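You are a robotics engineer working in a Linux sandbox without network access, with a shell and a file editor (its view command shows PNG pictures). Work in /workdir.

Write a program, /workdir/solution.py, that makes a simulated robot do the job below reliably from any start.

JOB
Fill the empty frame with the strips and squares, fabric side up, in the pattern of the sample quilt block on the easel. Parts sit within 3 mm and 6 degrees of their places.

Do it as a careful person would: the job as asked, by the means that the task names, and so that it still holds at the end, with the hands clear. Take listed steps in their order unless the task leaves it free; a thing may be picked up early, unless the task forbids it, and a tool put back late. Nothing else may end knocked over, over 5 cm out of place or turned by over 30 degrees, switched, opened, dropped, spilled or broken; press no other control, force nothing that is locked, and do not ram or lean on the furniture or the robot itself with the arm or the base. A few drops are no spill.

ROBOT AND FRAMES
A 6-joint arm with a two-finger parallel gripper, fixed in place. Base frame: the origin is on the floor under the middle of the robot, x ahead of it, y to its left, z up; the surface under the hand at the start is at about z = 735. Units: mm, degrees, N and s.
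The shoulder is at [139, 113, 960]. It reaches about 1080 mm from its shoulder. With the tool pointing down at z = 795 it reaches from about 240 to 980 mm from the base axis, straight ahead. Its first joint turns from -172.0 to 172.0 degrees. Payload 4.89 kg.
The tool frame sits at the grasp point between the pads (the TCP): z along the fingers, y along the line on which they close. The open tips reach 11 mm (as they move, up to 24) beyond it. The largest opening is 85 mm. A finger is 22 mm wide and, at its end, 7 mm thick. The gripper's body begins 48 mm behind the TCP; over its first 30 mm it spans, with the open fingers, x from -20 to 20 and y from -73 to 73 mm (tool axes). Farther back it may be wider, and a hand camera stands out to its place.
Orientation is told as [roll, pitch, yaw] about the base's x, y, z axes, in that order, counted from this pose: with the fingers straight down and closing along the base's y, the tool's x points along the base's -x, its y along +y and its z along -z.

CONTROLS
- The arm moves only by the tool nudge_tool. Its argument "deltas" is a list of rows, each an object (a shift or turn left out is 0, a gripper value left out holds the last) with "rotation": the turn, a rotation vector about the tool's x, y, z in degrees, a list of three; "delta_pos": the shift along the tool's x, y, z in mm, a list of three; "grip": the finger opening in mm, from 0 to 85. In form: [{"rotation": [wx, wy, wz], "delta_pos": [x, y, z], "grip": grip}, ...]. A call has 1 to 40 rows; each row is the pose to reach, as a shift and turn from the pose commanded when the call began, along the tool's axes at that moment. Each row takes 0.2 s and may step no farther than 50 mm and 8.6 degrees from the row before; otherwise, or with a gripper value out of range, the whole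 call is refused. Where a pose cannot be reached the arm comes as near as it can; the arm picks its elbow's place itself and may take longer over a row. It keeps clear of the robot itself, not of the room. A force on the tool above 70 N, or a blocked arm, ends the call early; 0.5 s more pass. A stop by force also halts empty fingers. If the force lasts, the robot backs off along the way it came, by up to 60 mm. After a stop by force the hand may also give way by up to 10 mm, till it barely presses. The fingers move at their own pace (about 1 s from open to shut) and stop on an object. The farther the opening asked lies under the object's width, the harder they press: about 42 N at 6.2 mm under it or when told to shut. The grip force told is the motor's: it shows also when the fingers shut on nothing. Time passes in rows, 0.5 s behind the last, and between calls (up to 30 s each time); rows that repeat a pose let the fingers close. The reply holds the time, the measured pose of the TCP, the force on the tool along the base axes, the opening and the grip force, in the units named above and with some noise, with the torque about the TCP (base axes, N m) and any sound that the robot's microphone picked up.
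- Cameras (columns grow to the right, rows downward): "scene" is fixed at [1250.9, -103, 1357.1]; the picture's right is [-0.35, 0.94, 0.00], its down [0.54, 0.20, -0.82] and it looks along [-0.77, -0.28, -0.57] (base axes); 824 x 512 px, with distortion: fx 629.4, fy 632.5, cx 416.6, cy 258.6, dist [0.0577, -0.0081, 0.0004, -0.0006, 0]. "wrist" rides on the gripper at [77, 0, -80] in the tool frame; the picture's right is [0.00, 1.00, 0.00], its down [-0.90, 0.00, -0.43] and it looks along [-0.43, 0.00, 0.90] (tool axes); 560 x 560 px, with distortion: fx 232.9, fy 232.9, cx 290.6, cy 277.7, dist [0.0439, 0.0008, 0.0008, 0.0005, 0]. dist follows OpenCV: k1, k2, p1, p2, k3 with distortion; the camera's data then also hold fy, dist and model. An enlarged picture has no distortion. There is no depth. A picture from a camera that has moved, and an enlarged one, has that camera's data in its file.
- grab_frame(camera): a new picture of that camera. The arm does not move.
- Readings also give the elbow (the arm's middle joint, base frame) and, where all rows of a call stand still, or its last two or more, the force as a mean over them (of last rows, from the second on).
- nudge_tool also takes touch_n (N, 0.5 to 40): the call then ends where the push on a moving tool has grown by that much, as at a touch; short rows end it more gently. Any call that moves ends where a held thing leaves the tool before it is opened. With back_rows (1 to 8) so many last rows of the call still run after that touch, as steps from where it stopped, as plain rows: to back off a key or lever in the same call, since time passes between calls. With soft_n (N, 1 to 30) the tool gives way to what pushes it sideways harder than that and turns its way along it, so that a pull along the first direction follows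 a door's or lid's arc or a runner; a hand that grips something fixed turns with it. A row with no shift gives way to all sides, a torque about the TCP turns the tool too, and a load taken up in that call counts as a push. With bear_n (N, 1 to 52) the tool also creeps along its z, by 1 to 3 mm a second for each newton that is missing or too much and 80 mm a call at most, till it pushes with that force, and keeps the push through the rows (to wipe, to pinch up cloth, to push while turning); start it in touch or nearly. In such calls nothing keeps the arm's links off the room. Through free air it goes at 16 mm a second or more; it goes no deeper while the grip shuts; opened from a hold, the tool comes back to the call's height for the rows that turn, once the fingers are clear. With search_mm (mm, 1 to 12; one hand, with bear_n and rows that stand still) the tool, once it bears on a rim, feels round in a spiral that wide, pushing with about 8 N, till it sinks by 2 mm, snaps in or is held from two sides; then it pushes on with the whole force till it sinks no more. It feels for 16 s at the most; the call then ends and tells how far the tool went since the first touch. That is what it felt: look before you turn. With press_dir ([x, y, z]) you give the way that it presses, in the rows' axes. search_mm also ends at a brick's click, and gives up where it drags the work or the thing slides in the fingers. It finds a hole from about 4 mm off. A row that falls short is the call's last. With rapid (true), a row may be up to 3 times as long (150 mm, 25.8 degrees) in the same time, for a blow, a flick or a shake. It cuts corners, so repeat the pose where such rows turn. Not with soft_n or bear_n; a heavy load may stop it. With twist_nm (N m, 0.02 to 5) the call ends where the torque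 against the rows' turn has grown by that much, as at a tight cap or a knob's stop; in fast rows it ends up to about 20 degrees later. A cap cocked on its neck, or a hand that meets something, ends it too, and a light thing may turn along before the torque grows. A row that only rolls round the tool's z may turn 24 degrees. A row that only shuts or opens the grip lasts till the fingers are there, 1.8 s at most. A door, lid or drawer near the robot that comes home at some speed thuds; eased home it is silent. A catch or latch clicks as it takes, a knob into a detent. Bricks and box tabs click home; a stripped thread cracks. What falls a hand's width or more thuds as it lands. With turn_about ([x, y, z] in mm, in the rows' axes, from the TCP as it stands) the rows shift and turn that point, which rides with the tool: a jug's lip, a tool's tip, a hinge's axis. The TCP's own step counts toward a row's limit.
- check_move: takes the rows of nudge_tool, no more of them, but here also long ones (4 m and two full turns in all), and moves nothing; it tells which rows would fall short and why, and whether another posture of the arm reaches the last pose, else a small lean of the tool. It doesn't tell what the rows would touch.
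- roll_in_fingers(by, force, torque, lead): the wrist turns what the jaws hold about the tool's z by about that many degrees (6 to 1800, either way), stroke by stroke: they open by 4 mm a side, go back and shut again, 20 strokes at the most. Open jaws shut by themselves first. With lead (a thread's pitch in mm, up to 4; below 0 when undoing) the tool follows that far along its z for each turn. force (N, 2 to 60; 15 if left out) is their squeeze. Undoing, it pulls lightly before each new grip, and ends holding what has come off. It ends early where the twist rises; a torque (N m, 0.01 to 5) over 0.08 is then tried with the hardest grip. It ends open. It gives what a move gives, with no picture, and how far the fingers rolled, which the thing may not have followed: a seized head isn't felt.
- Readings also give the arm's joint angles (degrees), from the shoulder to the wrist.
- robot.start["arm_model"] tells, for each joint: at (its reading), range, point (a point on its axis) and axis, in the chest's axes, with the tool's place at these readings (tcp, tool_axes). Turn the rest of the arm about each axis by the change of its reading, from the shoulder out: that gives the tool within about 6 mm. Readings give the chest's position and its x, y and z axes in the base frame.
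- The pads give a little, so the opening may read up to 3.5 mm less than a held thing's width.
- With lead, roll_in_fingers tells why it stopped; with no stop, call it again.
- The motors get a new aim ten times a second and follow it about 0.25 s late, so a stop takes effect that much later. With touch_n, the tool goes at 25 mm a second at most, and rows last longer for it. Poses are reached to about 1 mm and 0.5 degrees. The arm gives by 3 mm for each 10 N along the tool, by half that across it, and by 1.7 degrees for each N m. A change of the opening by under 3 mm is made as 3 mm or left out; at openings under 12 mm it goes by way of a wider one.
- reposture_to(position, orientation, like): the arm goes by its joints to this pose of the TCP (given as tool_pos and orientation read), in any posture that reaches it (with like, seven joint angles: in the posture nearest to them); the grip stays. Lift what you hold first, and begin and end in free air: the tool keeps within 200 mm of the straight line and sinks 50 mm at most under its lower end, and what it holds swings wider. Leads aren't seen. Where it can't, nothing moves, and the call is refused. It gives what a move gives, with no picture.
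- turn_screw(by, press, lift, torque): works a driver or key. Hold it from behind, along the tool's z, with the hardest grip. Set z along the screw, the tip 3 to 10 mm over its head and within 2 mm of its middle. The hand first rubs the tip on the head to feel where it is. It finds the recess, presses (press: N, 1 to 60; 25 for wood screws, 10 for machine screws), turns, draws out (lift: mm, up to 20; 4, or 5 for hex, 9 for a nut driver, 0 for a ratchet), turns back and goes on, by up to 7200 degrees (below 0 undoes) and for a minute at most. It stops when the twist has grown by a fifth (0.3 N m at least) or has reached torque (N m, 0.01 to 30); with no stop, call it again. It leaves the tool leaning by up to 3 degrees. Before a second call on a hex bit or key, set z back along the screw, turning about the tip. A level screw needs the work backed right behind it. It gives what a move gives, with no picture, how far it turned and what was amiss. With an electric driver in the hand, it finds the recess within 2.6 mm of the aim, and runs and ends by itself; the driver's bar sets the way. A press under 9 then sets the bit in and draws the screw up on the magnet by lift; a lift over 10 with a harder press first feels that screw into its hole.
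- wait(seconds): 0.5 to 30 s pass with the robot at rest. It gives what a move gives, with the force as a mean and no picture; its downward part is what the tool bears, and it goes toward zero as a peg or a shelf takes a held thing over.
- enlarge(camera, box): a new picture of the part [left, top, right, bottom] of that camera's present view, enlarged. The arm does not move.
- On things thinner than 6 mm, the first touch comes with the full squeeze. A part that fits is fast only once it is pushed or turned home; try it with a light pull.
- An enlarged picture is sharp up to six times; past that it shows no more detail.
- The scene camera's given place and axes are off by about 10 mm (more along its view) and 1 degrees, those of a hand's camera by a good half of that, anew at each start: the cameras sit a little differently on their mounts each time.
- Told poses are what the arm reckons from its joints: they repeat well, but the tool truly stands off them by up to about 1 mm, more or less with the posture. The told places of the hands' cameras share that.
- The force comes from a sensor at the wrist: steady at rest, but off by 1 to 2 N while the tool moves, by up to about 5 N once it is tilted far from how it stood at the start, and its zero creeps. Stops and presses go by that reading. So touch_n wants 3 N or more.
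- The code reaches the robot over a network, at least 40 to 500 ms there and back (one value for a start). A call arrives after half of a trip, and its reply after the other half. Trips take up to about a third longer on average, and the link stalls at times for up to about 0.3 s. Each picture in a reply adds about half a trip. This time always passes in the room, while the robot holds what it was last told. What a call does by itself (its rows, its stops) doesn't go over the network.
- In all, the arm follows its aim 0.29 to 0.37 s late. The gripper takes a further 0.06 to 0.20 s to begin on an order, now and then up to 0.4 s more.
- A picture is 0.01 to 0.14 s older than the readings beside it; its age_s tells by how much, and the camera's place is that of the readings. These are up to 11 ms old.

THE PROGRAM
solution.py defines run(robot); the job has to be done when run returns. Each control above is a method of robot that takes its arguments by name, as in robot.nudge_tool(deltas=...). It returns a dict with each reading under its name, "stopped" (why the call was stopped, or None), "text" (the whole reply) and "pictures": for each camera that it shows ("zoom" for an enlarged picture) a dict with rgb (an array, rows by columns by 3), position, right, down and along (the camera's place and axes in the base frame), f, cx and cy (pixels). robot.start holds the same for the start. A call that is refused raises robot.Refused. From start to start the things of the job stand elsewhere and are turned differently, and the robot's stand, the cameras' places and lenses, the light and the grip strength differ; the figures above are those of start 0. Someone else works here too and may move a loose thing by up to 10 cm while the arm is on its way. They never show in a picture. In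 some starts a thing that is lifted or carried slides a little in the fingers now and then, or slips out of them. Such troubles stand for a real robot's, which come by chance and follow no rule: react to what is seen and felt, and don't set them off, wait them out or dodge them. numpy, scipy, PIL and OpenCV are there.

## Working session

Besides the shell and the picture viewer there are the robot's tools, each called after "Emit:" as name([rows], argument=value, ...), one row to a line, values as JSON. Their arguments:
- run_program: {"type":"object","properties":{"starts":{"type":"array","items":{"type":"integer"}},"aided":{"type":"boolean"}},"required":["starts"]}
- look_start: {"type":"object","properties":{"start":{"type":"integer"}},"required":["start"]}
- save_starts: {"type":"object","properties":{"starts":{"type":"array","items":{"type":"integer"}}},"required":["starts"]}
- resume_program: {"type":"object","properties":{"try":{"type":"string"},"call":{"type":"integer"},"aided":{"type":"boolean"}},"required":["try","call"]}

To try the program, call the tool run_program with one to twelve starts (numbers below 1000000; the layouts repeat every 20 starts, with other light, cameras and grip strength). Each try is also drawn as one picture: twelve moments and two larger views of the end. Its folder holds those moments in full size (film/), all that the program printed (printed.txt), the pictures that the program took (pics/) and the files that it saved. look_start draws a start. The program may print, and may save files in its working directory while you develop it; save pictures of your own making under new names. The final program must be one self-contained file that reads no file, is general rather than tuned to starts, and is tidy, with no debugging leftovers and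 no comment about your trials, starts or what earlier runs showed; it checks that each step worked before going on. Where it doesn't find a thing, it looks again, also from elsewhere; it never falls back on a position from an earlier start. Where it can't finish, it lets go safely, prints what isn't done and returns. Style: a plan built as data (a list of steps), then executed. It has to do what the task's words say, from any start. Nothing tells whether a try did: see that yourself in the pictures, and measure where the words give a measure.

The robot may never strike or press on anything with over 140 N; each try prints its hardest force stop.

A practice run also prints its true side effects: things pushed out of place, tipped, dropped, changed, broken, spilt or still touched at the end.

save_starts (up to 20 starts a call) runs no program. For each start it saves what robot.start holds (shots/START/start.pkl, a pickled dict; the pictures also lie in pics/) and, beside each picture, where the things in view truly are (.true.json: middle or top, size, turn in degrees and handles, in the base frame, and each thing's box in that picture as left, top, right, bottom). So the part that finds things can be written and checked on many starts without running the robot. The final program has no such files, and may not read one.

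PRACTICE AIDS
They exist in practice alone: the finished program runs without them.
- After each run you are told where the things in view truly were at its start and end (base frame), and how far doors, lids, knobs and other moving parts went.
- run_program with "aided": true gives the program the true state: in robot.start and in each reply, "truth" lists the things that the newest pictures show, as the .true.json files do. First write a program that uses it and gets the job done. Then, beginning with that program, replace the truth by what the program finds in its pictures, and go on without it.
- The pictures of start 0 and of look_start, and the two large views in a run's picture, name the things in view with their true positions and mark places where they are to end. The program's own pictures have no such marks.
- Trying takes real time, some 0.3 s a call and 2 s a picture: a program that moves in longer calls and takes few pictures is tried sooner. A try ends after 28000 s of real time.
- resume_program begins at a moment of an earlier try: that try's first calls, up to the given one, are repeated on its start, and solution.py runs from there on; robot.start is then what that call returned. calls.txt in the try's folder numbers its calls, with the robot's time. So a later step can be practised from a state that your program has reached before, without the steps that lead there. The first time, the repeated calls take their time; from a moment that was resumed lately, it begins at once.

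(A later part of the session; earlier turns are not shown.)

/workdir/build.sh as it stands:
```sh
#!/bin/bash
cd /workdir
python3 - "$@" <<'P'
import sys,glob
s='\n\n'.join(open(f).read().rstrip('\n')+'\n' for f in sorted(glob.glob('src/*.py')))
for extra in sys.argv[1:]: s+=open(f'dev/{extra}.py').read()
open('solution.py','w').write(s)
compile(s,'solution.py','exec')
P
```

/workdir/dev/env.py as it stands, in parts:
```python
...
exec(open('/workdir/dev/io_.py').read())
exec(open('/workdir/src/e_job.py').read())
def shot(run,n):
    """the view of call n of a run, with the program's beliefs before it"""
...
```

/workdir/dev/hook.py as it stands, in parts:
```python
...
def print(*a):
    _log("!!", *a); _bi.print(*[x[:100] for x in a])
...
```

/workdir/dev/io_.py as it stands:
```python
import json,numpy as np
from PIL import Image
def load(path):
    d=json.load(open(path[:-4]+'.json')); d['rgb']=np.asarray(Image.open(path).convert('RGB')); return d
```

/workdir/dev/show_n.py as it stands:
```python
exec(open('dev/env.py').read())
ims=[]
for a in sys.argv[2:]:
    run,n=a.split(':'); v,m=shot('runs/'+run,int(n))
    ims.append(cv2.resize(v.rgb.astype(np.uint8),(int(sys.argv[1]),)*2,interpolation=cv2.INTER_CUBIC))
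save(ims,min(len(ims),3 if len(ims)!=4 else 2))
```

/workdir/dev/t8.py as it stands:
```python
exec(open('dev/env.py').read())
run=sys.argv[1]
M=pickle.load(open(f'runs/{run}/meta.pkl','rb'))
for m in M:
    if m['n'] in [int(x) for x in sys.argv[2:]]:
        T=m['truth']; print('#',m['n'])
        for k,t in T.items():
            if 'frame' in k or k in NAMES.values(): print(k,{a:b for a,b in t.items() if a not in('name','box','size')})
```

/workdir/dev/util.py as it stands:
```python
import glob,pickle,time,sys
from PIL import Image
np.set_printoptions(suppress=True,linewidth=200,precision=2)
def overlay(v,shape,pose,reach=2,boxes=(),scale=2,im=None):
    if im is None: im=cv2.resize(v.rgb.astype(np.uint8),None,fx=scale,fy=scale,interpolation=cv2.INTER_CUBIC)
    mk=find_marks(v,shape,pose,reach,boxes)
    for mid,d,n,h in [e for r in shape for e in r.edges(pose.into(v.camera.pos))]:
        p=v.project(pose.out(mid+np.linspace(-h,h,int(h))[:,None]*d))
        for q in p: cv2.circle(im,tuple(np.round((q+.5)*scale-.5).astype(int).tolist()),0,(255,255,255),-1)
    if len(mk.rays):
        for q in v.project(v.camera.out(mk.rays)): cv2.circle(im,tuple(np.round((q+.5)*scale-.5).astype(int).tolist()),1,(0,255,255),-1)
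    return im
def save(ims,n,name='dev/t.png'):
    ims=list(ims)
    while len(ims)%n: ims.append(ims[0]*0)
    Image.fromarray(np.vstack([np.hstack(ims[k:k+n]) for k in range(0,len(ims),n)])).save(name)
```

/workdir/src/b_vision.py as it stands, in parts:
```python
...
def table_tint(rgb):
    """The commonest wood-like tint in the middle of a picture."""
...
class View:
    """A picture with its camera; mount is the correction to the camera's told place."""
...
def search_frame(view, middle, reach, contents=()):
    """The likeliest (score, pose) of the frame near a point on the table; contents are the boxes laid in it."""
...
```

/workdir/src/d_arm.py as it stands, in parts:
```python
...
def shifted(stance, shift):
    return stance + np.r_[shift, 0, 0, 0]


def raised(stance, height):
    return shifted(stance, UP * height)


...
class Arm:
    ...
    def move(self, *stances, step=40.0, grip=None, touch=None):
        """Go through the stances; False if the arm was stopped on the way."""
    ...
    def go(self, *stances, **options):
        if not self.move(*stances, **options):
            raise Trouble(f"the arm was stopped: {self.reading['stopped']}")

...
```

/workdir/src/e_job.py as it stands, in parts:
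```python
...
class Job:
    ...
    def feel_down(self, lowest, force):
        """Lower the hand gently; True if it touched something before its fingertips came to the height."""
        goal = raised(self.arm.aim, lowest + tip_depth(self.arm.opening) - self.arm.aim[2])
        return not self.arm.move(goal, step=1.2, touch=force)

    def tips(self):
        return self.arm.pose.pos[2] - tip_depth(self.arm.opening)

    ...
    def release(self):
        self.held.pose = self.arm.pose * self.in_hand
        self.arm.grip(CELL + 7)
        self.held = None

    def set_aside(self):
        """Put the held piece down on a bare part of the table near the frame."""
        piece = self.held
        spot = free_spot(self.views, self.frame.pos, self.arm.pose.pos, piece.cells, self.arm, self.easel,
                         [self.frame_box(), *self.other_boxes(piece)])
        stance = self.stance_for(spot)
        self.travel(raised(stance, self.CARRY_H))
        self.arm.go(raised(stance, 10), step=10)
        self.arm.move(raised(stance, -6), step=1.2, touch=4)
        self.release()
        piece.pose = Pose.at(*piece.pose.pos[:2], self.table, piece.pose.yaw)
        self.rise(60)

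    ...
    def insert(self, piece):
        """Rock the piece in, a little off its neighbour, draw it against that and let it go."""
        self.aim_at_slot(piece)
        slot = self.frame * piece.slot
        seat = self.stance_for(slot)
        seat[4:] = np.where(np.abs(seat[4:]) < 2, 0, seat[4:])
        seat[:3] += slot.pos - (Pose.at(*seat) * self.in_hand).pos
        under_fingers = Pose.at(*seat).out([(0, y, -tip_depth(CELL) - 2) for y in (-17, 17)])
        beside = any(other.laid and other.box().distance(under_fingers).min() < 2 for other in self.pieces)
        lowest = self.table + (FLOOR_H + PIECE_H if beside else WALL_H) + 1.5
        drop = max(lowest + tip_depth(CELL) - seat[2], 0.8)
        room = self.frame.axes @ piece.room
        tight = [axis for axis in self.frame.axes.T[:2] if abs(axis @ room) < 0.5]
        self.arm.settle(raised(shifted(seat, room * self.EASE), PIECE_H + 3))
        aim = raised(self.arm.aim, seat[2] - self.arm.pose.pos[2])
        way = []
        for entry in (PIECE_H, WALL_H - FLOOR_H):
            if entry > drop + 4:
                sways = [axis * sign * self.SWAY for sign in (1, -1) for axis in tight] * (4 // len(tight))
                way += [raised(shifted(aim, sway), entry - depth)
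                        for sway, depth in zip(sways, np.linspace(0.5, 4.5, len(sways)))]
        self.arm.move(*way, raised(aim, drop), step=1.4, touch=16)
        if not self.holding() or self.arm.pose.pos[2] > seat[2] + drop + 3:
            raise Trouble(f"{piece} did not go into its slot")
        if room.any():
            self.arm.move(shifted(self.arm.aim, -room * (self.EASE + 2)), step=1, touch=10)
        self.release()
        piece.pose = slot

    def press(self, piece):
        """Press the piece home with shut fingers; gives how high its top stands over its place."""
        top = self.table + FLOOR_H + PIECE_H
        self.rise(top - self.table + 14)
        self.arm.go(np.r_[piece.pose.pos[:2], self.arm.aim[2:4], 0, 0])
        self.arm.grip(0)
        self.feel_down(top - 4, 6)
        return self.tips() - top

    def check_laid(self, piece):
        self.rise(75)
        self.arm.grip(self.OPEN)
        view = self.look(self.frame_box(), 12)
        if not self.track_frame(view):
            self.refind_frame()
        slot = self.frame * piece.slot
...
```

```bash
cd /workdir && awk '/> lay the red/,0' runs/011_start25/log.txt | cut -c1-170 | grep -v "fit#.*\(teal\|blue\|green\|pink\|yellow\|orange\|purple\)" | head -120
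```

```text
> lay the red square
> take the red square
   #231 t440 n11  [228.6, -322.7, 824.0] [-0.3, 0.1, -165.3] F [0.1, 0.2, -0.4] op 35.9 0.1  
  fit#232 red d [4.98 2.52 0.   1.78 0.   0.  ] [8 8 6 8] [8 8 8 8] 0.94 
   #233 t442 n4  [232.3, -319.2, 782.6] [-0.3, 0.0, -163.6] F [-0.4, 0.6, 0.8] op 35.9 0.1  
   #234 t444 n8 T [232.2, -319.2, 769.3] [-0.3, 0.0, -163.6] F [0.0, 0.2, 0.6] op 35.9 0.1  
   #235 t446 n3  [232.2, -319.2, 769.4] [-0.3, 0.0, -163.6] F [-0.02, 0.04, 0.8] op 23.9 35.2  
   #236 t448 n5  [232.4, -319.1, 809.0] [-0.3, 0.0, -163.6] F [0.1, 0.4, -0.5] op 23.9 35.0  
< take in hand [  -0.72    0.    -34.6  -180.      0.      0.  ] cpu 0.2
> insert the red square
> aim_at_slot the red square
   #237 t450 n9  [310.5, -436.0, 808.5] [0.1, 0.0, 178.3] F [-0.2, 0.0, -0.1] op 23.9 35.7  
  fit#238 red d [ 0.22  0.   -0.    0.    0.   -0.  ] [8 0 6 0] [8 0 8 0] 0.88 LOST
  fit#238 None d [-0.16  0.88 -0.   -0.26  0.    0.  ] [ 0 22 40 22] [ 0 22 40 22] 0.79 unsound
< aim_at_slot in hand [  -0.94   -0.    -34.6  -180.      0.      0.  ] cpu 0.2
   #239 t452 n3  [309.7, -437.0, 801.2] [0.1, 0.0, 177.8] F [0.2, 0.7, 0.4] op 23.9 35.3  
   #240 t457 n22 T [311.2, -437.7, 797.0] [0.1, -0.1, 177.8] F [-0.5, 0.3, 0.4] op 23.9 34.9 stopped in row 22: the force on the tool changed by as much  
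!! lay the red square: the red square did not go into its slot
> recover
   #241 t458 n2  [311.4, -437.6, 809.2] [0.1, 0.0, 177.8] F [0.1, 0.3, -0.9] op 23.9 35.6  
> set_aside
   #242 t460 n7  [418.1, -432.1, 809.1] [0.2, 0.1, 179.8] F [-0.3, 0.4, 0.2] op 23.9 34.9  
   #243 t462 n4  [418.0, -432.4, 778.9] [0.2, 0.1, 179.8] F [0.0, 0.3, 0.7] op 23.9 34.9  
   #244 t464 n15 T [418.1, -432.1, 769.5] [0.2, 0.0, 179.8] F [-0.2, 0.0, 0.2] op 23.9 34.6 stopped in row 11: the force on the tool changed by as much  
   #245 t466 n3  [418.1, -432.1, 769.5] [0.2, 0.0, 179.8] F [-0.1, -0.12, 0.23] op 30.8 0.0  
   #246 t468 n6  [418.0, -432.3, 817.9] [0.2, 0.0, 179.8] F [0.1, -0.1, -0.5] op 30.8 0.0  
   #247 t469 n3  [418.1, -432.4, 817.9] [0.2, 0.0, 179.8] F [0.34, -0.24, -0.61] op 35.9 0.0  
   #248 t470 n2  [417.9, -432.4, 827.6] [0.2, 0.0, 179.8] F [-0.3, -0.5, -0.6] op 35.9 0.0  
> lay the red square
> take the red square
   #249 t472 n2  [419.4, -432.6, 824.1] [0.2, 0.0, 179.8] F [-0.2, 0.1, -0.1] op 35.9 0.1  
  fit#250 red d [-0.26 -0.52  0.    0.11  0.    0.  ] [8 8 6 8] [8 8 8 8] 0.94 
   #251 t473 n4  [418.6, -432.8, 782.7] [0.2, 0.0, 179.8] F [0.1, -0.1, 0.6] op 35.9 0.1  
   #252 t476 n8 T [418.6, -433.0, 768.7] [0.2, 0.0, 179.8] F [-0.2, 0.5, 0.5] op 35.9 0.2  
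   #253 t477 n3  [418.6, -433.1, 768.9] [0.2, 0.0, 179.8] F [-0.27, 0.35, 0.61] op 23.9 34.9  
   #254 t479 n5  [418.9, -433.1, 808.8] [0.2, 0.0, 179.8] F [0.2, 0.3, 0.2] op 23.9 34.5  
< take in hand [  -0.18    0.    -34.1  -180.     -0.      0.  ] cpu 0.2
> insert the red square
> aim_at_slot the red square
   #255 t481 n7  [310.9, -437.7, 808.5] [0.3, 0.0, 177.9] F [0.4, 0.3, 0.1] op 23.9 34.8  
  fit#256 red d [0.24 0.   0.01 0.01 0.   0.  ] [8 0 6 0] [8 0 8 0] 0.88 LOST
  fit#256 None d [-0.18 -0.15  0.    0.    0.    0.  ] [ 0 22 35 22] [ 0 22 40 22] 0.73 unsound
< aim_at_slot in hand [  -0.41   -0.    -34.09 -179.99   -0.     -0.  ] cpu 0.2
   #257 t483 n3  [311.3, -437.8, 800.5] [0.3, 0.0, 178.0] F [-0.2, 0.0, -0.3] op 23.9 34.7  
   #258 t484 n2  [310.6, -437.0, 800.9] [0.3, 0.0, 177.9] F [0.3, 0.1, 0.0] op 23.9 35.2  
   #259 t489 n21 T [311.2, -437.4, 789.4] [0.3, 0.0, 178.0] F [-0.3, 0.2, 0.2] op 23.9 35.0  
   #260 t491 n5 T [311.3, -434.1, 789.6] [0.4, 0.0, 178.0] F [-0.3, -2.1, 0.1] op 23.9 34.9  
   #261 t492 n3  [310.9, -433.3, 789.7] [0.4, 0.0, 177.5] F [-0.13, -0.43, -0.13] op 30.8 0.0  
> press the red square
   #262 t493 n2  [310.7, -433.3, 800.6] [0.4, 0.0, 177.5] F [-0.3, 0.4, 0.1] op 30.8 0.0  
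   #263 t494 n2  [310.9, -435.4, 800.5] [0.4, 0.0, 177.5] F [0.1, 0.7, 0.1] op 30.8 0.0  
   #264 t496 n3  [310.9, -435.4, 800.5] [0.4, 0.0, 177.5] F [-0.13, 0.68, -0.06] op 0.0 28.9  
   #265 t500 n15 T [311.2, -435.5, 788.2] [0.4, 0.0, 177.5] F [-0.2, 0.5, 0.9] op 0.0 28.8 stopped in row 14: the force on the tool changed by as much  
< press proud 0.10 cpu 0.0
> check_laid the red square
   #266 t501 n5  [311.1, -435.0, 833.8] [0.4, 0.0, 177.5] F [0.3, 0.5, -0.4] op 0.0 29.0  
   #267 t503 n3  [311.1, -435.1, 833.7] [0.4, 0.0, 177.5] F [0.23, 0.41, -0.38] op 35.9 0.1  
  fit#268 None d [0.08 0.19 0.   0.12 0.   0.  ] [ 0 27 40 26] [17 27 40 26] 0.71 unsound
  fit#268 red d [ 0.75  0.11  0.   -0.03  0.    0.  ] [6 8 0 3] [8 8 0 8] 0.71 
> lay the white square
> take the white square
   #269 t505 n6  [488.0, -424.9, 822.9] [0.1, -0.2, 179.5] F [-0.3, 0.5, 0.2] op 35.9 0.1  
  fit#270 white d [-0.83 -1.02  0.   14.41  0.    0.  ] [8 8 8 7] [8 8 8 8] 0.97 
   #271 t507 n4  [488.4, -426.1, 782.6] [0.1, -0.2, -166.0] F [0.3, 0.4, 0.2] op 35.9 0.1  
   #272 t509 n8 T [488.4, -426.3, 768.8] [0.1, -0.2, -166.0] F [0.0, 0.3, 0.6] op 35.9 0.0  
   #273 t511 n3  [488.4, -426.3, 768.9] [0.1, -0.2, -166.0] F [0.13, 0.28, 0.59] op 23.9 34.2  
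   #274 t513 n5  [488.6, -426.3, 808.5] [0.1, -0.2, -166.0] F [0.4, 0.2, -0.1] op 23.9 35.0  
< take in hand [ -0.05   0.   -34.1  -90.     0.    -0.2 ] cpu 0.2
> insert the white square
> aim_at_slot the white square
   #275 t516 n11  [310.8, -460.0, 808.5] [0.1, -0.4, 177.8] F [0.2, 0.2, 0.4] op 23.9 34.6  
  fit#276 white d [-0.    0.15  0.06  0.01 -0.    0.  ] [0 8 0 0] [0 8 0 8] 0.5 LOST
  fit#276 white d [-0.01  0.    0.3   0.   -0.69 -0.  ] [0 8 0 0] [0 8 0 8] 0.5 LOST
!! lay the white square: the white square has slipped
> recover
   #277 t517 n2  [311.0, -460.0, 808.4] [0.1, -0.4, 177.9] F [0.3, 0.1, 0.3] op 23.9 35.2  
> set_aside
   #278 t520 n7  [419.1, -432.2, 808.3] [0.2, -0.2, 179.9] F [-0.6, -0.1, 0.1] op 23.9 35.2  
   #279 t521 n4  [419.0, -432.4, 778.8] [0.2, -0.2, 179.9] F [-0.2, 0.2, 0.9] op 23.9 34.7  
   #280 t524 n15 T [419.1, -432.5, 768.9] [0.2, -0.2, 179.9] F [0.2, 0.7, 0.8] op 23.9 35.0 stopped in row 11: the force on the tool changed by as much  
   #281 t525 n3  [419.1, -432.5, 768.9] [0.2, -0.2, 179.9] F [-0.04, 0.68, 0.75] op 30.8 0.0  
   #282 t527 n6  [418.7, -432.0, 818.1] [0.2, -0.2, 179.9] F [0.2, 0.2, -0.2] op 30.8 0.0  
   #283 t529 n3  [418.7, -432.0, 818.1] [0.2, -0.2, 179.9] F [0.27, 0.28, -0.26] op 35.9 0.0  
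   #284 t530 n2  [418.8, -432.1, 827.7] [0.2, -0.2, 179.9] F [0.4, 0.8, -0.4] op 35.9 0.1  
> lay the white square
> take the white square
   #285 t531 n2  [419.5, -433.1, 824.4] [0.2, -0.2, 179.9] F [0.2, 0.4, 0.3] op 35.9 0.1  
  fit#286 white d [-0.02  0.33  0.    0.02  0.    0.  ] [8 8 8 0] [8 8 8 8] 0.75 unsound
> hunt the white square
   #287 t533 n7  [419.1, -431.7, 1050.0] [0.3, 0.1, 176.0] F [-0.1, 0.5, 0.1] op 85.1 0.0  
   #289 t537 n16  [419.6, -432.3, 1049.6] [0.2, -0.3, -63.9] F [0.2, 0.4, -0.1] op 85.1 0.1  
   #291 t541 n16  [419.7, -432.4, 1049.5] [-0.2, 0.1, 55.9] F [-0.3, 0.4, 1.0] op 85.1 0.1  
   #293 t545 n9  [419.0, -432.9, 823.8] [0.1, -0.1, -0.7] F [0.1, 0.6, 0.1] op 35.9 0.1  
  fit#294 white d [ 1.47  0.56  0.   -0.18  0.    0.  ] [0 8 8 8] [8 8 8 8] 0.75 unsound
> hunt the white square
   #295 t548 n9  [418.8, -432.5, 1049.5] [0.2, 0.1, 56.0] F [0.1, 0.2, 0.1] op 85.1 0.0  
   #297 t552 n16  [418.9, -432.5, 1049.4] [0.0, 0.0, -64.0] F [-0.3, -0.1, 0.2] op 85.1 0.0  
   #299 t556 n16  [418.8, -432.6, 1049.4] [-0.1, -0.1, 176.1] F [-0.3, 0.1, 0.1] op 85.1 0.0  
   #301 t560 n7  [418.8, -433.0, 824.0] [0.1, 0.3, 179.3] F [-0.6, 0.4, 0.3] op 35.5 0.1  
  fit#302 white d [0.1  0.3  0.   0.77 0.   0.  ] [3 8 8 8] [8 8 8 8] 0.84 
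   #303 t561 n4  [419.0, -432.8, 782.7] [0.1, 0.3, 179.8] F [-0.1, 0.1, 0.9] op 35.5 0.0  
   #304 t564 n8 T [419.0, -433.0, 768.5] [0.1, 0.3, 179.8] F [-0.3, 0.8, 0.8] op 35.5 0.1  
   #305 t565 n3  [419.1, -433.0, 768.6] [0.1, 0.3, -179.7] F [-0.46, 0.63, 0.91] op 23.9 34.7  
   #306 t567 n5  [418.8, -432.3, 808.4] [0.1, 0.3, -179.7] F [0.0, 0.6, -0.2] op 23.9 35.0  
< take in hand [   0.37    0.    -33.8  -180.      0.3     0.  ] cpu 2.6
> insert the white square
> aim_at_slot the white square
   #307 t569 n7  [310.9, -459.8, 808.5] [0.1, 0.1, 177.9] F [0.4, 0.3, 0.3] op 23.9 35.1  
  fit#308 white d [-0.03 -0.    0.    0.01 -0.    0.  ] [0 0 8 0] [8 0 8 0] 0.5 LOST
  fit#308 white d [12.02  0.2  16.91  0.02 12.2  -0.  ] [8 1 8 0] [8 5 8 5] 0.65 LOST
  fit#308 None d [-0.17 -0.41  0.   -0.22  0.    0.  ] [ 0 22 36 22] [ 0 22 40 22] 0.67 unsound
< aim_at_slot in hand [ -11.74   -0.2   -16.95 -179.98   12.5     0.  ] cpu 0.2
   #309 t571 n5  [299.6, -460.2, 790.0] [0.5, 13.3, 178.0] F [13.7, 3.5, 23.7] op 23.9 34.3  
!! lay the white square: the arm fell short of its aim
> recover
   #310 t572 n3  [295.5, -459.5, 800.0] [0.3, 12.3, 178.0] F [0.0, 0.4, -0.2] op 23.9 35.1  
Traceback (most recent call last):
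  File "solution.py", line 1286, in carry_out
    action(*arguments)
    ~~~~~~^^^^^^^^^^^^
```

```bash
cd /workdir && python3 dev/show_n.py 530 011_start25:276 011_start25:286 011_start25:294 011_start25:308 011_start25:238 011_start25:268; grep -h -A2 "> aim_at_slot" runs/0*/log.txt | grep "fit#" | python3 -c "
import sys,re,numpy as np
R=[]
for l in sys.stdin:
    m=re.match(r'  fit#\d+ (\w+) d \[(.*?)\]',l); d=np.array(m[2].split(),float); R.append(d)
    if np.abs(d).max()>0.6: print(l.rstrip())
print(len(R),np.std(R,0).round(2))"
```

```text
  fit#116 orange d [ 0.27 -0.03  0.58  0.07 -0.77 -0.  ] [ 8 24  7 27] [ 8 27  8 28]
  fit#140 pink d [ 0.63  0.21  2.5  -0.92  5.35  0.  ] [ 8 11  8 13] [ 8 13  8 20]
  fit#76 purple d [-0.69 -0.06  0.05  0.01  0.01 -0.  ] [ 8 28  8 31] [ 8 30  8 31] 0.97
  fit#96 green d [ 0.29 -0.65 -0.03  0.01 -0.02 -0.  ] [ 8 32  8 26] [ 8 40  8 26] 0.9
  fit#115 orange d [-0.67 -0.15  0.03 -0.06 -0.    0.  ] [ 8 27  6 26] [ 8 27  8 28] 0.94
  fit#113 orange d [ 0.1  -0.62 -0.18  0.07 -0.01 -0.  ] [ 6 33  8 27] [ 8 40  8 27] 0.89
  fit#162 pink d [-0.65 -0.02 -0.01 -0.02  0.    0.  ] [ 8 10  0 10] [ 8 12  0 12] 0.88
72 [0.29 0.25 0.32 0.13 0.64 0.  ]
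```

View /workdir/dev/t.png

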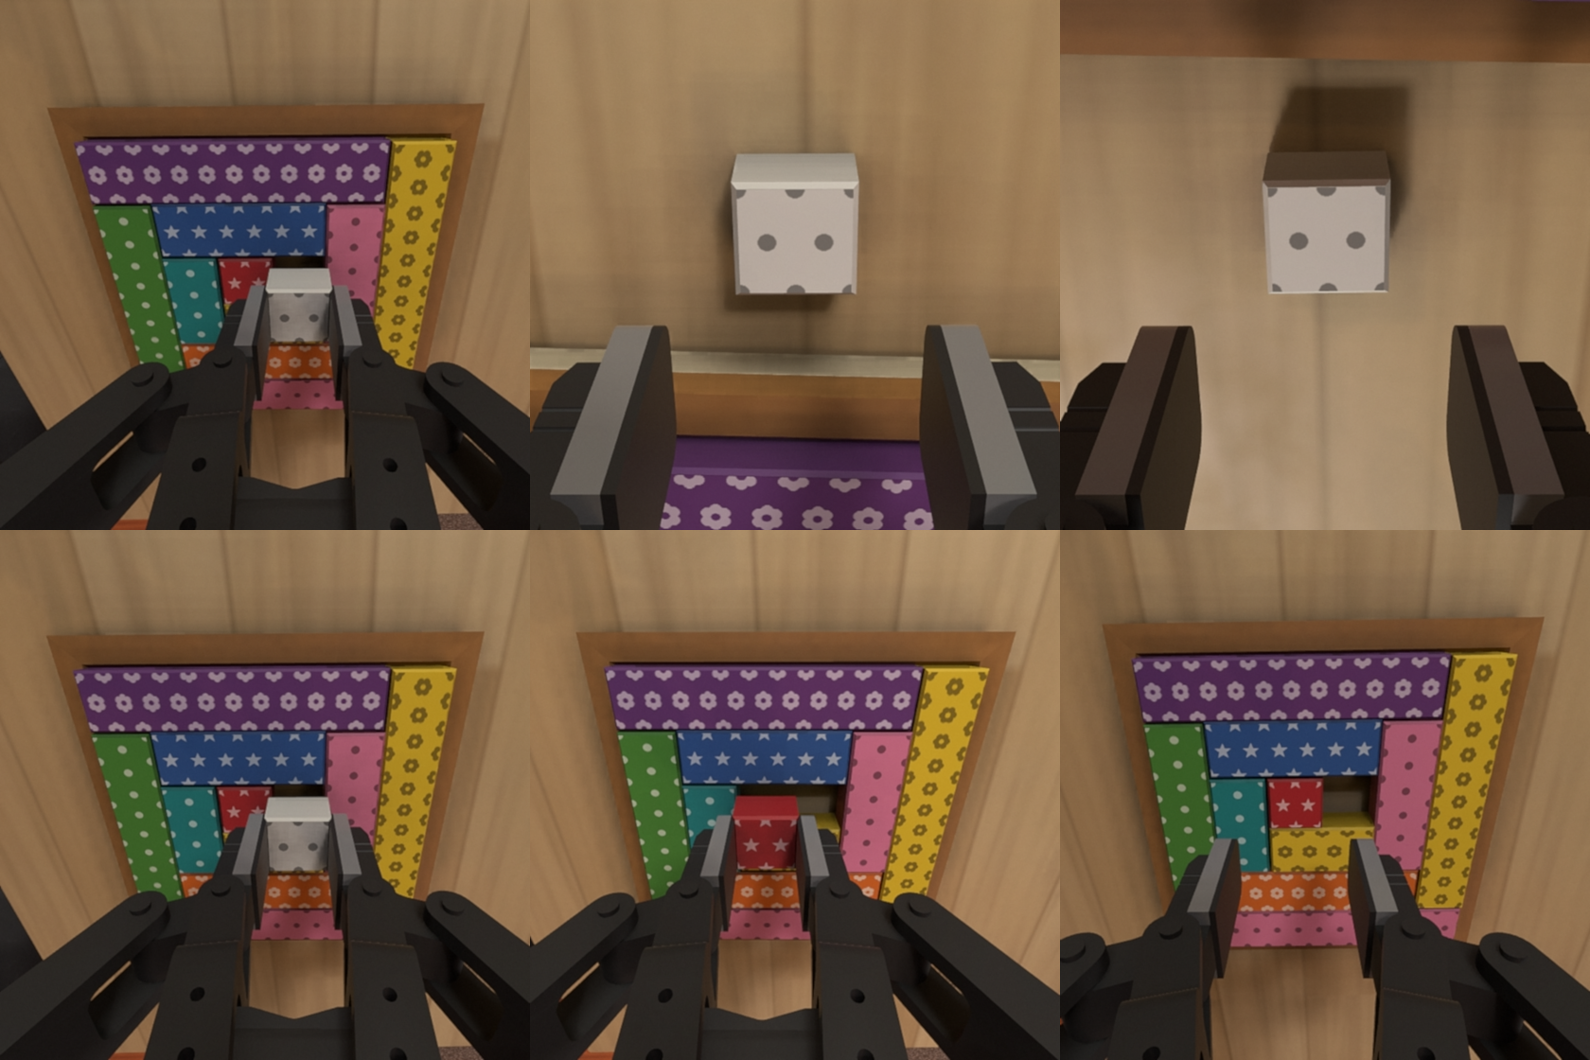

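```bash
cd /workdir && python3 - <<'E'
s=open('src/e_job.py').read()
s=s.replace('''        if room.any():
            self.arm.move(shifted(self.arm.aim, -room * (self.EASE + 2)), step=1, touch=10)
        self.release()
        piece.pose = slot
''','''        self.release()
        piece.pose = slot.shifted(room * self.EASE)
''')
s=s.replace('''        self.feel_down(top - 4, 6)
        return self.tips() - top
''','''        self.feel_down(top - 4, 6)
        proud = self.tips() - top
        if abs(proud) < 2 and piece.room.any():
            bearing_down = raised(self.arm.aim, -1.5)
            end = shifted(bearing_down, -self.frame.axes @ piece.room * (self.EASE + 3))
            self.arm.go(bearing_down)
            self.arm.go(end, step=1.5)
        return proud
''')
open('src/e_job.py','w').write(s)
E
./build.sh hook
```

```text
(no output)
```

Emit:
run_program(starts=[21,23], aided=true)

```text
start 21: the program ran to its end; ended at 262 s after 134 calls; force stops 0; side effects: none; picture: runs/012_start21/film.png
truly, at the start (base frame, mm): empty frame middle [351.0, -484.0, 744.0], turned 2.0 degrees; red square middle [161.0, -477.0, 744.0], turned -73.0 degrees; white square middle [588.0, -579.0, 744.0], turned 24.0 degrees; yellow short strip middle [443.0, -320.0, 744.0], turned -95.0 degrees; teal short strip middle [640.0, -629.0, 744.0], turned -83.0 degrees; blue short strip middle [655.0, -403.0, 744.0], turned 5.0 degrees; pink short strip middle [580.0, -651.0, 744.0], turned -69.0 degrees; orange strip middle [504.0, -380.0, 744.0], turned -177.0 degrees; green strip middle [289.0, -348.0, 744.0], turned 11.0 degrees; purple long strip middle [387.0, -635.0, 744.0], turned 14.0 degrees; yellow long strip middle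 [152.0, -344.0, 744.0], turned -86.0 degrees; pink long strip middle [533.0, -465.0, 744.0], turned -170.0 degrees; quilt block sample middle [396.0, -775.0, 830.0], turned -178.0 degrees
truly, at the end (base frame, mm): empty frame middle [352.0, -483.0, 744.0], turned 3.0 degrees; red square middle [161.0, -477.0, 744.0], turned -73.0 degrees; white square middle [588.0, -579.0, 744.0], turned 24.0 degrees; yellow short strip middle [443.0, -320.0, 744.0], turned -95.0 degrees; teal short strip middle [640.0, -629.0, 744.0], turned -83.0 degrees; blue short strip middle [655.0, -403.0, 744.0], turned 5.0 degrees; pink short strip middle [580.0, -651.0, 744.0], turned -69.0 degrees; orange strip middle [318.0, -487.0, 764.0], turned 92.0 degrees; green strip middle [349.0, -425.0, 755.0], turned 3.0 degrees; purple long strip middle [411.0, -468.0, 755.0], turned 92.0 degrees; yellow long strip middle [367.0, -542.0, 755.0], turned 2.0 degrees; pink long strip middle [291.0, -486.0, 755.0], turned 93.0 degrees; quilt block sample middle [396.0, -775.0, 830.0], turned -178.0 degrees; lantern roof middle [740.0, -615.0, 761.0], turned -176.0 degrees
lay the orange strip of 4 cells: the orange strip of 4 cells does not lie flat
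lay the orange strip of 4 cells: the orange strip of 4 cells is out of the hand's reach
lay the orange strip of 4 cells: the orange strip of 4 cells is out of the hand's reach
Not done: lay the orange strip of 4 cells; lay the pink strip of 3 cells; lay the blue strip of 3 ce

start 23: the program ran to its end; ended at 280 s after 122 calls; force stops 0; side effects: none; picture: runs/012_start23/film.png
truly, at the start (base frame, mm): empty frame middle [472.0, -541.0, 744.0], turned 175.0 degrees; red square middle [229.0, -744.0, 744.0], turned -53.0 degrees; white square middle [652.0, -708.0, 744.0], turned -32.0 degrees; yellow short strip middle [323.0, -530.0, 744.0], turned -22.0 degrees; teal short strip middle [682.0, -407.0, 744.0], turned 52.0 degrees; blue short strip middle [679.0, -501.0, 744.0], turned 25.0 degrees; pink short strip middle [617.0, -651.0, 744.0], turned -159.0 degrees; orange strip middle [420.0, -389.0, 744.0], turned 178.0 degrees; green strip middle [310.0, -393.0, 744.0], turned -145.0 degrees; purple long strip middle [293.0, -629.0, 744.0], turned -172.0 degrees; yellow long strip middle [218.0, -508.0, 744.0], turned 65.0 degrees; pink long strip middle [720.0, -568.0, 744.0], turned 175.0 degrees
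truly, at the end (base frame, mm): empty frame middle [472.0, -540.0, 744.0], turned 175.0 degrees; red square middle [229.0, -744.0, 744.0], turned -53.0 degrees; white square middle [652.0, -708.0, 744.0], turned -32.0 degrees; yellow short strip middle [323.0, -530.0, 744.0], turned -22.0 degrees; teal short strip middle [682.0, -407.0, 744.0], turned 52.0 degrees; blue short strip middle [679.0, -501.0, 744.0], turned 25.0 degrees; pink short strip middle [617.0, -651.0, 744.0], turned -159.0 degrees; orange strip middle [420.0, -389.0, 744.0], turned 178.0 degrees; green strip middle [310.0, -393.0, 744.0], turned -145.0 degrees; purple long strip middle [531.0, -532.0, 758.0], turned -95.0 degrees; yellow long strip middle [480.0, -600.0, 755.0], turned 175.0 degrees; pink long strip middle [413.0, -536.0, 755.0], turned 85.0 degrees; quilt block sample middle [444.0, -799.0, 830.0], turned -161.0 degrees; lantern roof middle [790.0, -665.0, 761.0], turned -176.0 degrees; battery tea light middle [830.0, -485.0, 753.0], turned -180.0 degrees
lay the yellow strip of 5 cells: the yellow strip of 5 cells did not go into its slot
lay the purple strip of 5 cells: the purple strip of 5 cells does not lie flat
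lay the purple strip of 5 cells: the purple strip of 5 cells is out of the hand's reach
lay the purple strip of 5 cells: the purple strip of 5 cells is out of the hand's reach
Not done: lay the purple strip of 5 cells; lay the green strip of 4 cells; lay the orange strip of 4
```

```bash
cd /workdir && awk '/> insert the pink strip of 6/,/> take the yellow/' runs/012_start21/log.txt | cut -c1-150 | tail -22;  awk '/> press the yellow strip of 5/,/> take the/' runs/012_start21/log.txt | cut -c1-150; python3 dev/t8.py 012_start21 $(grep -A4 "> check_laid" runs/012_start21/log.txt | grep -o "fit#[0-9]* None" | grep -o "[0-9]*" | head -2) | grep -v " 744.0\], 'yaw.*753"
```

```text
   #36 t74 n14  [293.9, -486.2, 808.6] [0.0, -0.1, -87.5] F [-0.4, -0.3, -0.8] op 24.0 26.4  
  fit#37 pink d [-0.18  0.12 -0.02  0.08 -0.    0.  ] [ 0 30  8 31] [ 0 30  8 31] 1.0 
  fit#37 None d [ 0.25  0.06  0.   -0.04  0.    0.  ] [21  2 19 33] [22  2 19 33] 0.99 
< aim_at_slot in hand [ -0.53   0.12 -34.22   0.08   0.1    0.  ] cpu 0.1
   #38 t76 n2  [293.0, -486.8, 800.6] [0.0, -0.2, -87.9] F [-0.4, -0.3, -1.0] op 24.0 26.6  
   #39 t85 n40 T [293.0, -486.1, 780.8] [0.0, -0.2, -87.9] F [-0.6, -0.1, -0.6] op 24.0 25.6  
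   #40 t86 n3  [293.1, -486.1, 780.8] [0.0, -0.2, -87.9] F [-0.7, -0.14, -0.35] op 30.8 0.0  
> press the pink strip of 6 cells
   #41 t88 n3  [292.8, -486.3, 801.1] [0.0, -0.2, -87.9] F [-0.5, 0.1, -0.7] op 30.8 0.0  
   #42 t89 n2  [292.8, -486.3, 801.0] [0.0, -0.2, -87.9] F [-0.4, 0.0, -0.7] op 30.8 0.0  
   #43 t91 n3  [292.8, -486.4, 801.0] [0.0, -0.2, -87.9] F [-0.61, 0.01, -0.72] op 0.0 34.6  
   #44 t94 n16 T [292.8, -486.8, 787.7] [0.0, -0.1, -87.9] F [-0.7, -0.1, 0.3] op 0.0 33.8 stopped in row 16: the force on the tool changed by as much
   #45 t96 n2  [292.7, -486.7, 787.6] [0.0, -0.1, -87.9] F [-1.2, 1.2, 5.2] op 0.0 33.9  
   #46 t97 n5  [289.5, -486.5, 787.9] [0.2, -0.1, -87.9] F [2.4, 1.3, 5.6] op 0.0 34.2  
< press proud -0.20 cpu 0.0
> check_laid the pink strip of 6 cells
   #47 t99 n5  [288.0, -486.4, 832.5] [0.0, -0.2, -87.9] F [-0.8, -0.4, -0.5] op 0.0 34.8  
   #48 t101 n3  [288.0, -486.4, 832.5] [0.0, -0.2, -87.9] F [-0.65, -0.36, -0.45] op 36.1 0.0  
  fit#49 None d [ 0.05 -0.22  0.    0.07  0.    0.  ] [40  6 27 37] [40 12 27 37] 0.95 
  fit#49 pink d [-0.3   1.46 -0.   -0.15  0.    0.  ] [ 8 40  6  8] [ 8 40  8 40] 0.65 
> lay the yellow strip of 5 cells
> take the yellow strip of 5 cells
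> press the yellow strip of 5 cells
   #62 t130 n3  [366.7, -541.6, 800.9] [-0.1, 0.3, 1.9] F [-0.4, -0.6, -0.5] op 30.8 0.1  
   #63 t131 n2  [365.9, -542.2, 800.9] [-0.1, 0.3, 1.9] F [-0.3, -0.1, -0.8] op 30.8 0.0  
   #64 t133 n3  [365.9, -542.2, 800.9] [-0.2, 0.3, 1.9] F [-0.38, -0.18, -0.81] op 0.0 35.0  
   #65 t137 n16 T [366.0, -542.5, 787.8] [-0.1, 0.3, 1.9] F [-0.7, -0.6, 0.3] op 0.0 35.0 stopped in row 16: the force on the tool changed by as much 
   #66 t138 n2  [366.0, -542.5, 787.8] [-0.2, 0.2, 1.9] F [-1.3, 0.5, 4.4] op 0.0 34.4  
   #67 t140 n5  [366.1, -546.6, 787.9] [0.0, 0.2, 2.0] F [-1.1, 2.9, 5.5] op 0.0 33.6  
< press proud -0.10 cpu 0.0
> check_laid the yellow strip of 5 cells
   #68 t141 n5  [366.2, -547.0, 832.1] [-0.2, 0.3, 1.9] F [-0.5, -0.4, -1.0] op 0.0 34.5  
   #69 t143 n3  [366.2, -547.0, 832.1] [-0.2, 0.3, 1.9] F [-0.68, -0.44, -1.09] op 36.1 0.0  
  fit#70 None d [0.53 0.3  0.   0.31 0.   0.  ] [36 40 11 27] [36 40 11 27] 1.0 
  fit#70 yellow d [-0.02 -1.85  0.   -0.45  0.    0.  ] [ 0 17  8 40] [ 0 40  8 40] 0.74 
> lay the purple strip of 5 cells
> take the purple strip of 5 cells
# 49
empty frame {'centre': [351.0, -484.0, 744.0], 'yaw': 2.0, 'tilt': 0, 'foot_top_z': [735.0, 754.0]}
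pink long strip {'centre': [293.0, -486.0, 755.0], 'yaw': 92.0, 'tilt': 0, 'foot_top_z': [746.0, 764.0]}
# 70
empty frame {'centre': [352.0, -484.0, 744.0], 'yaw': 2.0, 'tilt': 0, 'foot_top_z': [735.0, 754.0]}
yellow long strip {'centre': [366.0, -542.0, 755.0], 'yaw': 2.0, 'tilt': 0, 'foot_top_z': [746.0, 764.0]}
pink long strip {'centre': [292.0, -486.0, 755.0], 'yaw': 92.0, 'tilt': 0, 'foot_top_z': [746.0, 764.0]}
```

```bash
cd /workdir && head -30 runs/011_start26/log.txt | cut -c1-120; ls runs/011_start26/pics | head; python3 - <<'E'
exec(open('dev/env.py').read())
run='runs/011_start26'
M=pickle.load(open(run+'/meta.pkl','rb'))
sc=load(sorted(glob.glob(run+'/pics/*scene*.png'))[1])
scene=View(sc,table_tint(sc['rgb'])); sight=scene.camera.axes[:,2]
middle=scene.camera.pos+sight*(735-scene.camera.pos[2])/sight[2]
s,p=search_frame(scene,middle,360); print(middle,s,p.pos,table_tint(sc['rgb']))
ims=[cv2.resize(sc['rgb'],(640,400))]
vs=[shot(run,m['n'])[0] for m in M[:6]]
t=np.median([table_tint(v.rgb) for v in vs],0); print([table_tint(v.rgb) for v in vs])
for v,m in zip(vs,M):
    v.tint[:2]=t; s,p=search_frame(v,np.r_[m['hand'][0][:2],735],300); print(m['n'],round(s,2),p.pos,p.yaw)
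ims+=[cv2.resize(v.rgb.astype(np.uint8),(400,400)) for v in vs[:6:3]]
Image.fromarray(np.hstack(ims)).save('dev/t.png')
E
```

```text
> measure_frame
   #1 t1 n3  [455.4, 293.8, 1031.3] [0.0, 0.0, 0.0] F [-0.3, -0.1, -0.1] op 85.2 0.0  
   #3 t6 n17  [71.0, 789.4, 1050.6] [-0.1, 0.0, -70.7] F [0.3, -0.4, -0.2] op 85.2 0.1  
   #5 t9 n9  [71.2, 790.0, 1050.1] [-0.1, 0.0, -10.7] F [-0.3, -0.2, 0.2] op 85.2 0.1  
   #7 t12 n9  [71.1, 790.0, 1050.2] [-0.1, -0.1, 49.3] F [-0.3, -0.6, -0.2] op 85.2 0.1  
   #9 t15 n9  [71.0, 790.1, 1050.2] [-0.1, -0.1, 109.5] F [0.0, 0.2, 0.3] op 85.2 0.1  
   #11 t17 n9  [70.9, 790.1, 1050.2] [-0.1, 0.0, 169.3] F [-0.2, -0.2, 0.0] op 85.2 0.1  
   #13 t20 n9  [71.3, 789.7, 1050.2] [0.0, 0.0, -130.4] F [-0.1, -0.1, 0.1] op 85.2 0.0  
   #15 t23 n7  [-163.1, 758.0, 1050.2] [-0.1, 0.2, -113.5] F [-0.3, -0.6, -0.1] op 85.2 0.0  
   #17 t26 n9  [-163.3, 758.0, 1050.0] [-0.2, -0.1, -173.3] F [0.2, 0.0, 0.1] op 85.2 0.1  
   #19 t29 n9  [-163.3, 758.0, 1050.1] [-0.1, -0.2, 126.6] F [0.2, -0.4, 0.2] op 85.2 0.0  
   #21 t32 n9  [-163.2, 758.1, 1050.2] [-0.1, -0.2, 66.7] F [0.0, -0.2, 0.0] op 85.2 0.0  
   #23 t35 n9  [-163.1, 758.1, 1050.3] [0.0, -0.2, 6.8] F [-0.3, 0.1, 0.4] op 85.2 0.1  
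   #25 t38 n9  [-163.0, 758.0, 1050.3] [-0.1, -0.2, -53.2] F [0.2, 0.2, 0.5] op 85.2 0.0  
   #27 t41 n8  [97.0, 788.9, 1050.1] [0.1, -0.1, -72.6] F [-0.9, -0.1, 0.5] op 85.2 0.1  
   #29 t44 n9  [97.0, 789.0, 1050.5] [0.2, -0.2, -12.4] F [-0.3, 0.2, 0.3] op 85.2 0.0  
   #31 t47 n9  [96.9, 789.1, 1050.5] [-0.1, -0.1, 47.6] F [-0.1, -0.6, 0.1] op 85.2 0.0  
   #33 t50 n9  [97.3, 788.8, 1050.5] [-0.1, -0.1, 107.7] F [-0.4, 0.0, 0.3] op 85.2 0.1  
   #35 t52 n9  [97.2, 788.6, 1050.7] [0.0, -0.1, 167.7] F [-0.3, 0.1, -0.1] op 85.2 0.0  
   #37 t55 n9  [97.1, 788.7, 1050.2] [0.0, 0.0, -132.6] F [-0.5, 0.4, 0.3] op 85.2 0.0  
   #39 t58 n7  [-109.3, 771.3, 1050.0] [0.1, 0.1, -117.4] F [0.5, -0.2, 0.4] op 85.2 0.0  
   #41 t61 n9  [-109.1, 771.4, 1050.2] [-0.1, 0.1, -177.4] F [0.4, 0.0, 0.0] op 85.2 0.0  
   #43 t64 n9  [-109.1, 771.4, 1050.3] [-0.2, 0.0, 122.4] F [0.3, -0.1, 0.2] op 85.2 0.0  
   #45 t67 n9  [-109.1, 771.5, 1050.3] [-0.2, -0.1, 62.7] F [0.4, 0.2, 0.4] op 85.2 0.1  
   #47 t70 n9  [-109.1, 771.4, 1050.3] [-0.2, -0.1, 2.5] F [0.2, 0.3, 0.0] op 85.2 0.1  
   #49 t73 n9  [-109.1, 771.3, 1050.4] [0.0, 0.1, -57.4] F [-0.5, -0.1, 0.3] op 85.2 0.1  
   #51 t76 n8  [-363.8, 666.3, 1049.7] [0.1, 0.2, -37.2] F [0.2, -0.1, 0.6] op 85.2 0.1  
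   #53 t79 n9  [-363.5, 666.6, 1050.1] [0.1, 0.2, 22.5] F [0.2, 0.1, 0.4] op 85.2 0.1  
   #55 t82 n9  [-363.3, 667.1, 1050.3] [0.1, 0.0, 82.6] F [0.0, -0.1, 0.7] op 85.2 0.1  
   #57 t84 n9  [-363.4, 667.1, 1050.5] [0.1, 0.0, 142.8] F [-0.1, 0.0, 0.4] op 85.2 0.1  
000_scene.json
000_scene.png
000_wrist.json
000_wrist.png
002_scene.json
002_scene.png
004_wrist.json
004_wrist.png
007_wrist.json
007_wrist.png
[-198.22  878.68  735.  ] 0.1363919973373413 [  74.72 1013.03  735.  ] [0.15 0.2 ]
[array([0.15, 0.25], dtype=float32), array([0.16, 0.27], dtype=float32), array([0.18, 0.29], dtype=float32), array([0.17, 0.28], dtype=float32), array([0.15, 0.26], dtype=float32), array([0.17, 0.28], dtype=float32)]
4 0.19 [235.69 550.7  735.  ] 81.0
6 0.13 [ -47.22 1052.56  735.  ] 87.0
8 0.14 [226.95 546.62 735.  ] 81.0
10 0.13 [  91.  1034.1  735. ] 0.0
12 0.14 [ 280.9 1038.1  735. ] 0.0
14 0.15 [233.13 552.91 735.  ] 87.0
```

View /workdir/dev/t.png

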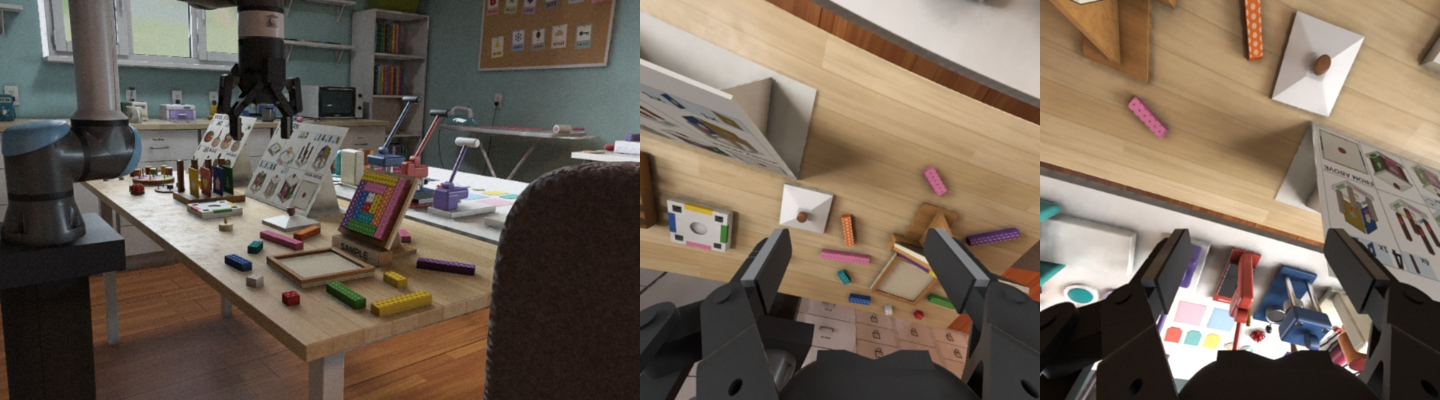

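```bash
cd /workdir && cat > dev/t9.py <<'E'
exec(open('dev/env.py').read())
for k in range(20):
    S=pickle.load(open(f'shots/{k}/start.pkl','rb'))
    T={}
    for f in glob.glob(f'shots/{k}/pics/*.true.json'):
        j=json.load(open(f)); j=j if isinstance(j,list) else j.get('things',j)
        T.update({t['name']:t for t in j})
    fr=np.array(T['empty frame']['centre'][:2]); hand=np.r_[S['tool_pos'][:2],735]
    out=[]
    for cam in('scene','wrist'):
        p=S['pictures'][cam]; v=View(p,table_tint(p['rgb'])); t=time.time()
        s,pose=search_frame(v,hand,520); out.append(f"{cam} {s:.2f} err {np.linalg.norm(pose.pos[:2]-fr):.0f} {time.time()-t:.1f}s")
    print(k,'hand',S['tool_pos'],'frame',fr,'d',np.linalg.norm(fr-hand[:2]).round(),*out)
E
python3 dev/t9.py
```

```text
0 hand [604.2, -218.6, 1077.1] frame [ 515. -435.] d 234.0 scene 0.77 err 17 0.4s wrist 0.59 err 7 0.5s
1 hand [229.0, -477.4, 1015.2] frame [ 351. -484.] d 122.0 scene 0.67 err 12 0.4s wrist 0.47 err 12 0.4s
2 hand [138.1, -438.4, 999.7] frame [ 439. -411.] d 302.0 scene 0.86 err 14 0.4s wrist 0.22 err 3 0.5s
3 hand [476.0, -112.4, 981.7] frame [ 472. -541.] d 429.0 scene 0.80 err 19 0.6s wrist 0.14 err 9 0.5s
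4 hand [198.0, -459.2, 1041.6] frame [ 492. -406.] d 299.0 scene 0.63 err 16 0.5s wrist 0.26 err 5 0.5s
5 hand [135.2, -438.1, 1041.1] frame [ 302. -445.] d 167.0 scene 0.81 err 10 0.5s wrist 0.23 err 7 0.5s
6 hand [459.9, 344.2, 1037.2] frame [377. 469.] d 150.0 scene 0.45 err 18 0.6s wrist 0.65 err 3 0.5s
7 hand [246.2, -492.8, 1020.3] frame [ 485. -430.] d 247.0 scene 0.44 err 20 0.4s wrist 0.24 err 11 0.4s
8 hand [439.6, -280.8, 1041.1] frame [ 368. -465.] d 198.0 scene 0.84 err 22 0.4s wrist 0.52 err 10 0.5s
9 hand [200.8, -506.5, 1027.3] frame [ 363. -489.] d 163.0 scene 0.77 err 31 0.5s wrist 0.29 err 11 0.6s
10 hand [-168.9, -757.6, 981.9] frame [ 385. -576.] d 583.0 scene 0.27 err 49 0.6s wrist 0.14 err 413 0.5s
11 hand [552.8, -179.6, 987.6] frame [ 470. -466.] d 298.0 scene 0.47 err 12 0.4s wrist 0.28 err 4 0.5s
12 hand [423.0, -122.8, 989.6] frame [622.  -1.] d 233.0 scene 0.85 err 31 0.6s wrist 0.16 err 12 0.5s
13 hand [-49.4, -557.8, 1014.0] frame [ 341. -443.] d 407.0 scene 0.79 err 6 0.4s wrist 0.25 err 15 0.5s
14 hand [505.2, 233.0, 1015.3] frame [612.   4.] d 253.0 scene 0.64 err 18 0.4s wrist 0.65 err 5 0.6s
15 hand [191.6, -612.4, 976.3] frame [ 409. -566.] d 222.0 scene 0.86 err 18 0.6s wrist 0.25 err 6 0.5s
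16 hand [484.7, -349.4, 1075.2] frame [ 404. -595.] d 259.0 scene 0.55 err 17 0.4s wrist 0.68 err 6 0.4s
17 hand [569.1, -231.2, 1068.9] frame [ 397. -468.] d 293.0 scene 0.18 err 27 0.4s wrist 0.44 err 4 0.5s
18 hand [292.6, -398.2, 1079.3] frame [ 435. -480.] d 164.0 scene 0.74 err 29 0.4s wrist 0.24 err 3 0.4s
19 hand [313.4, -481.2, 1046.9] frame [ 435. -480.] d 122.0 scene 0.76 err 25 0.4s wrist 0.21 err 18 0.6s
```

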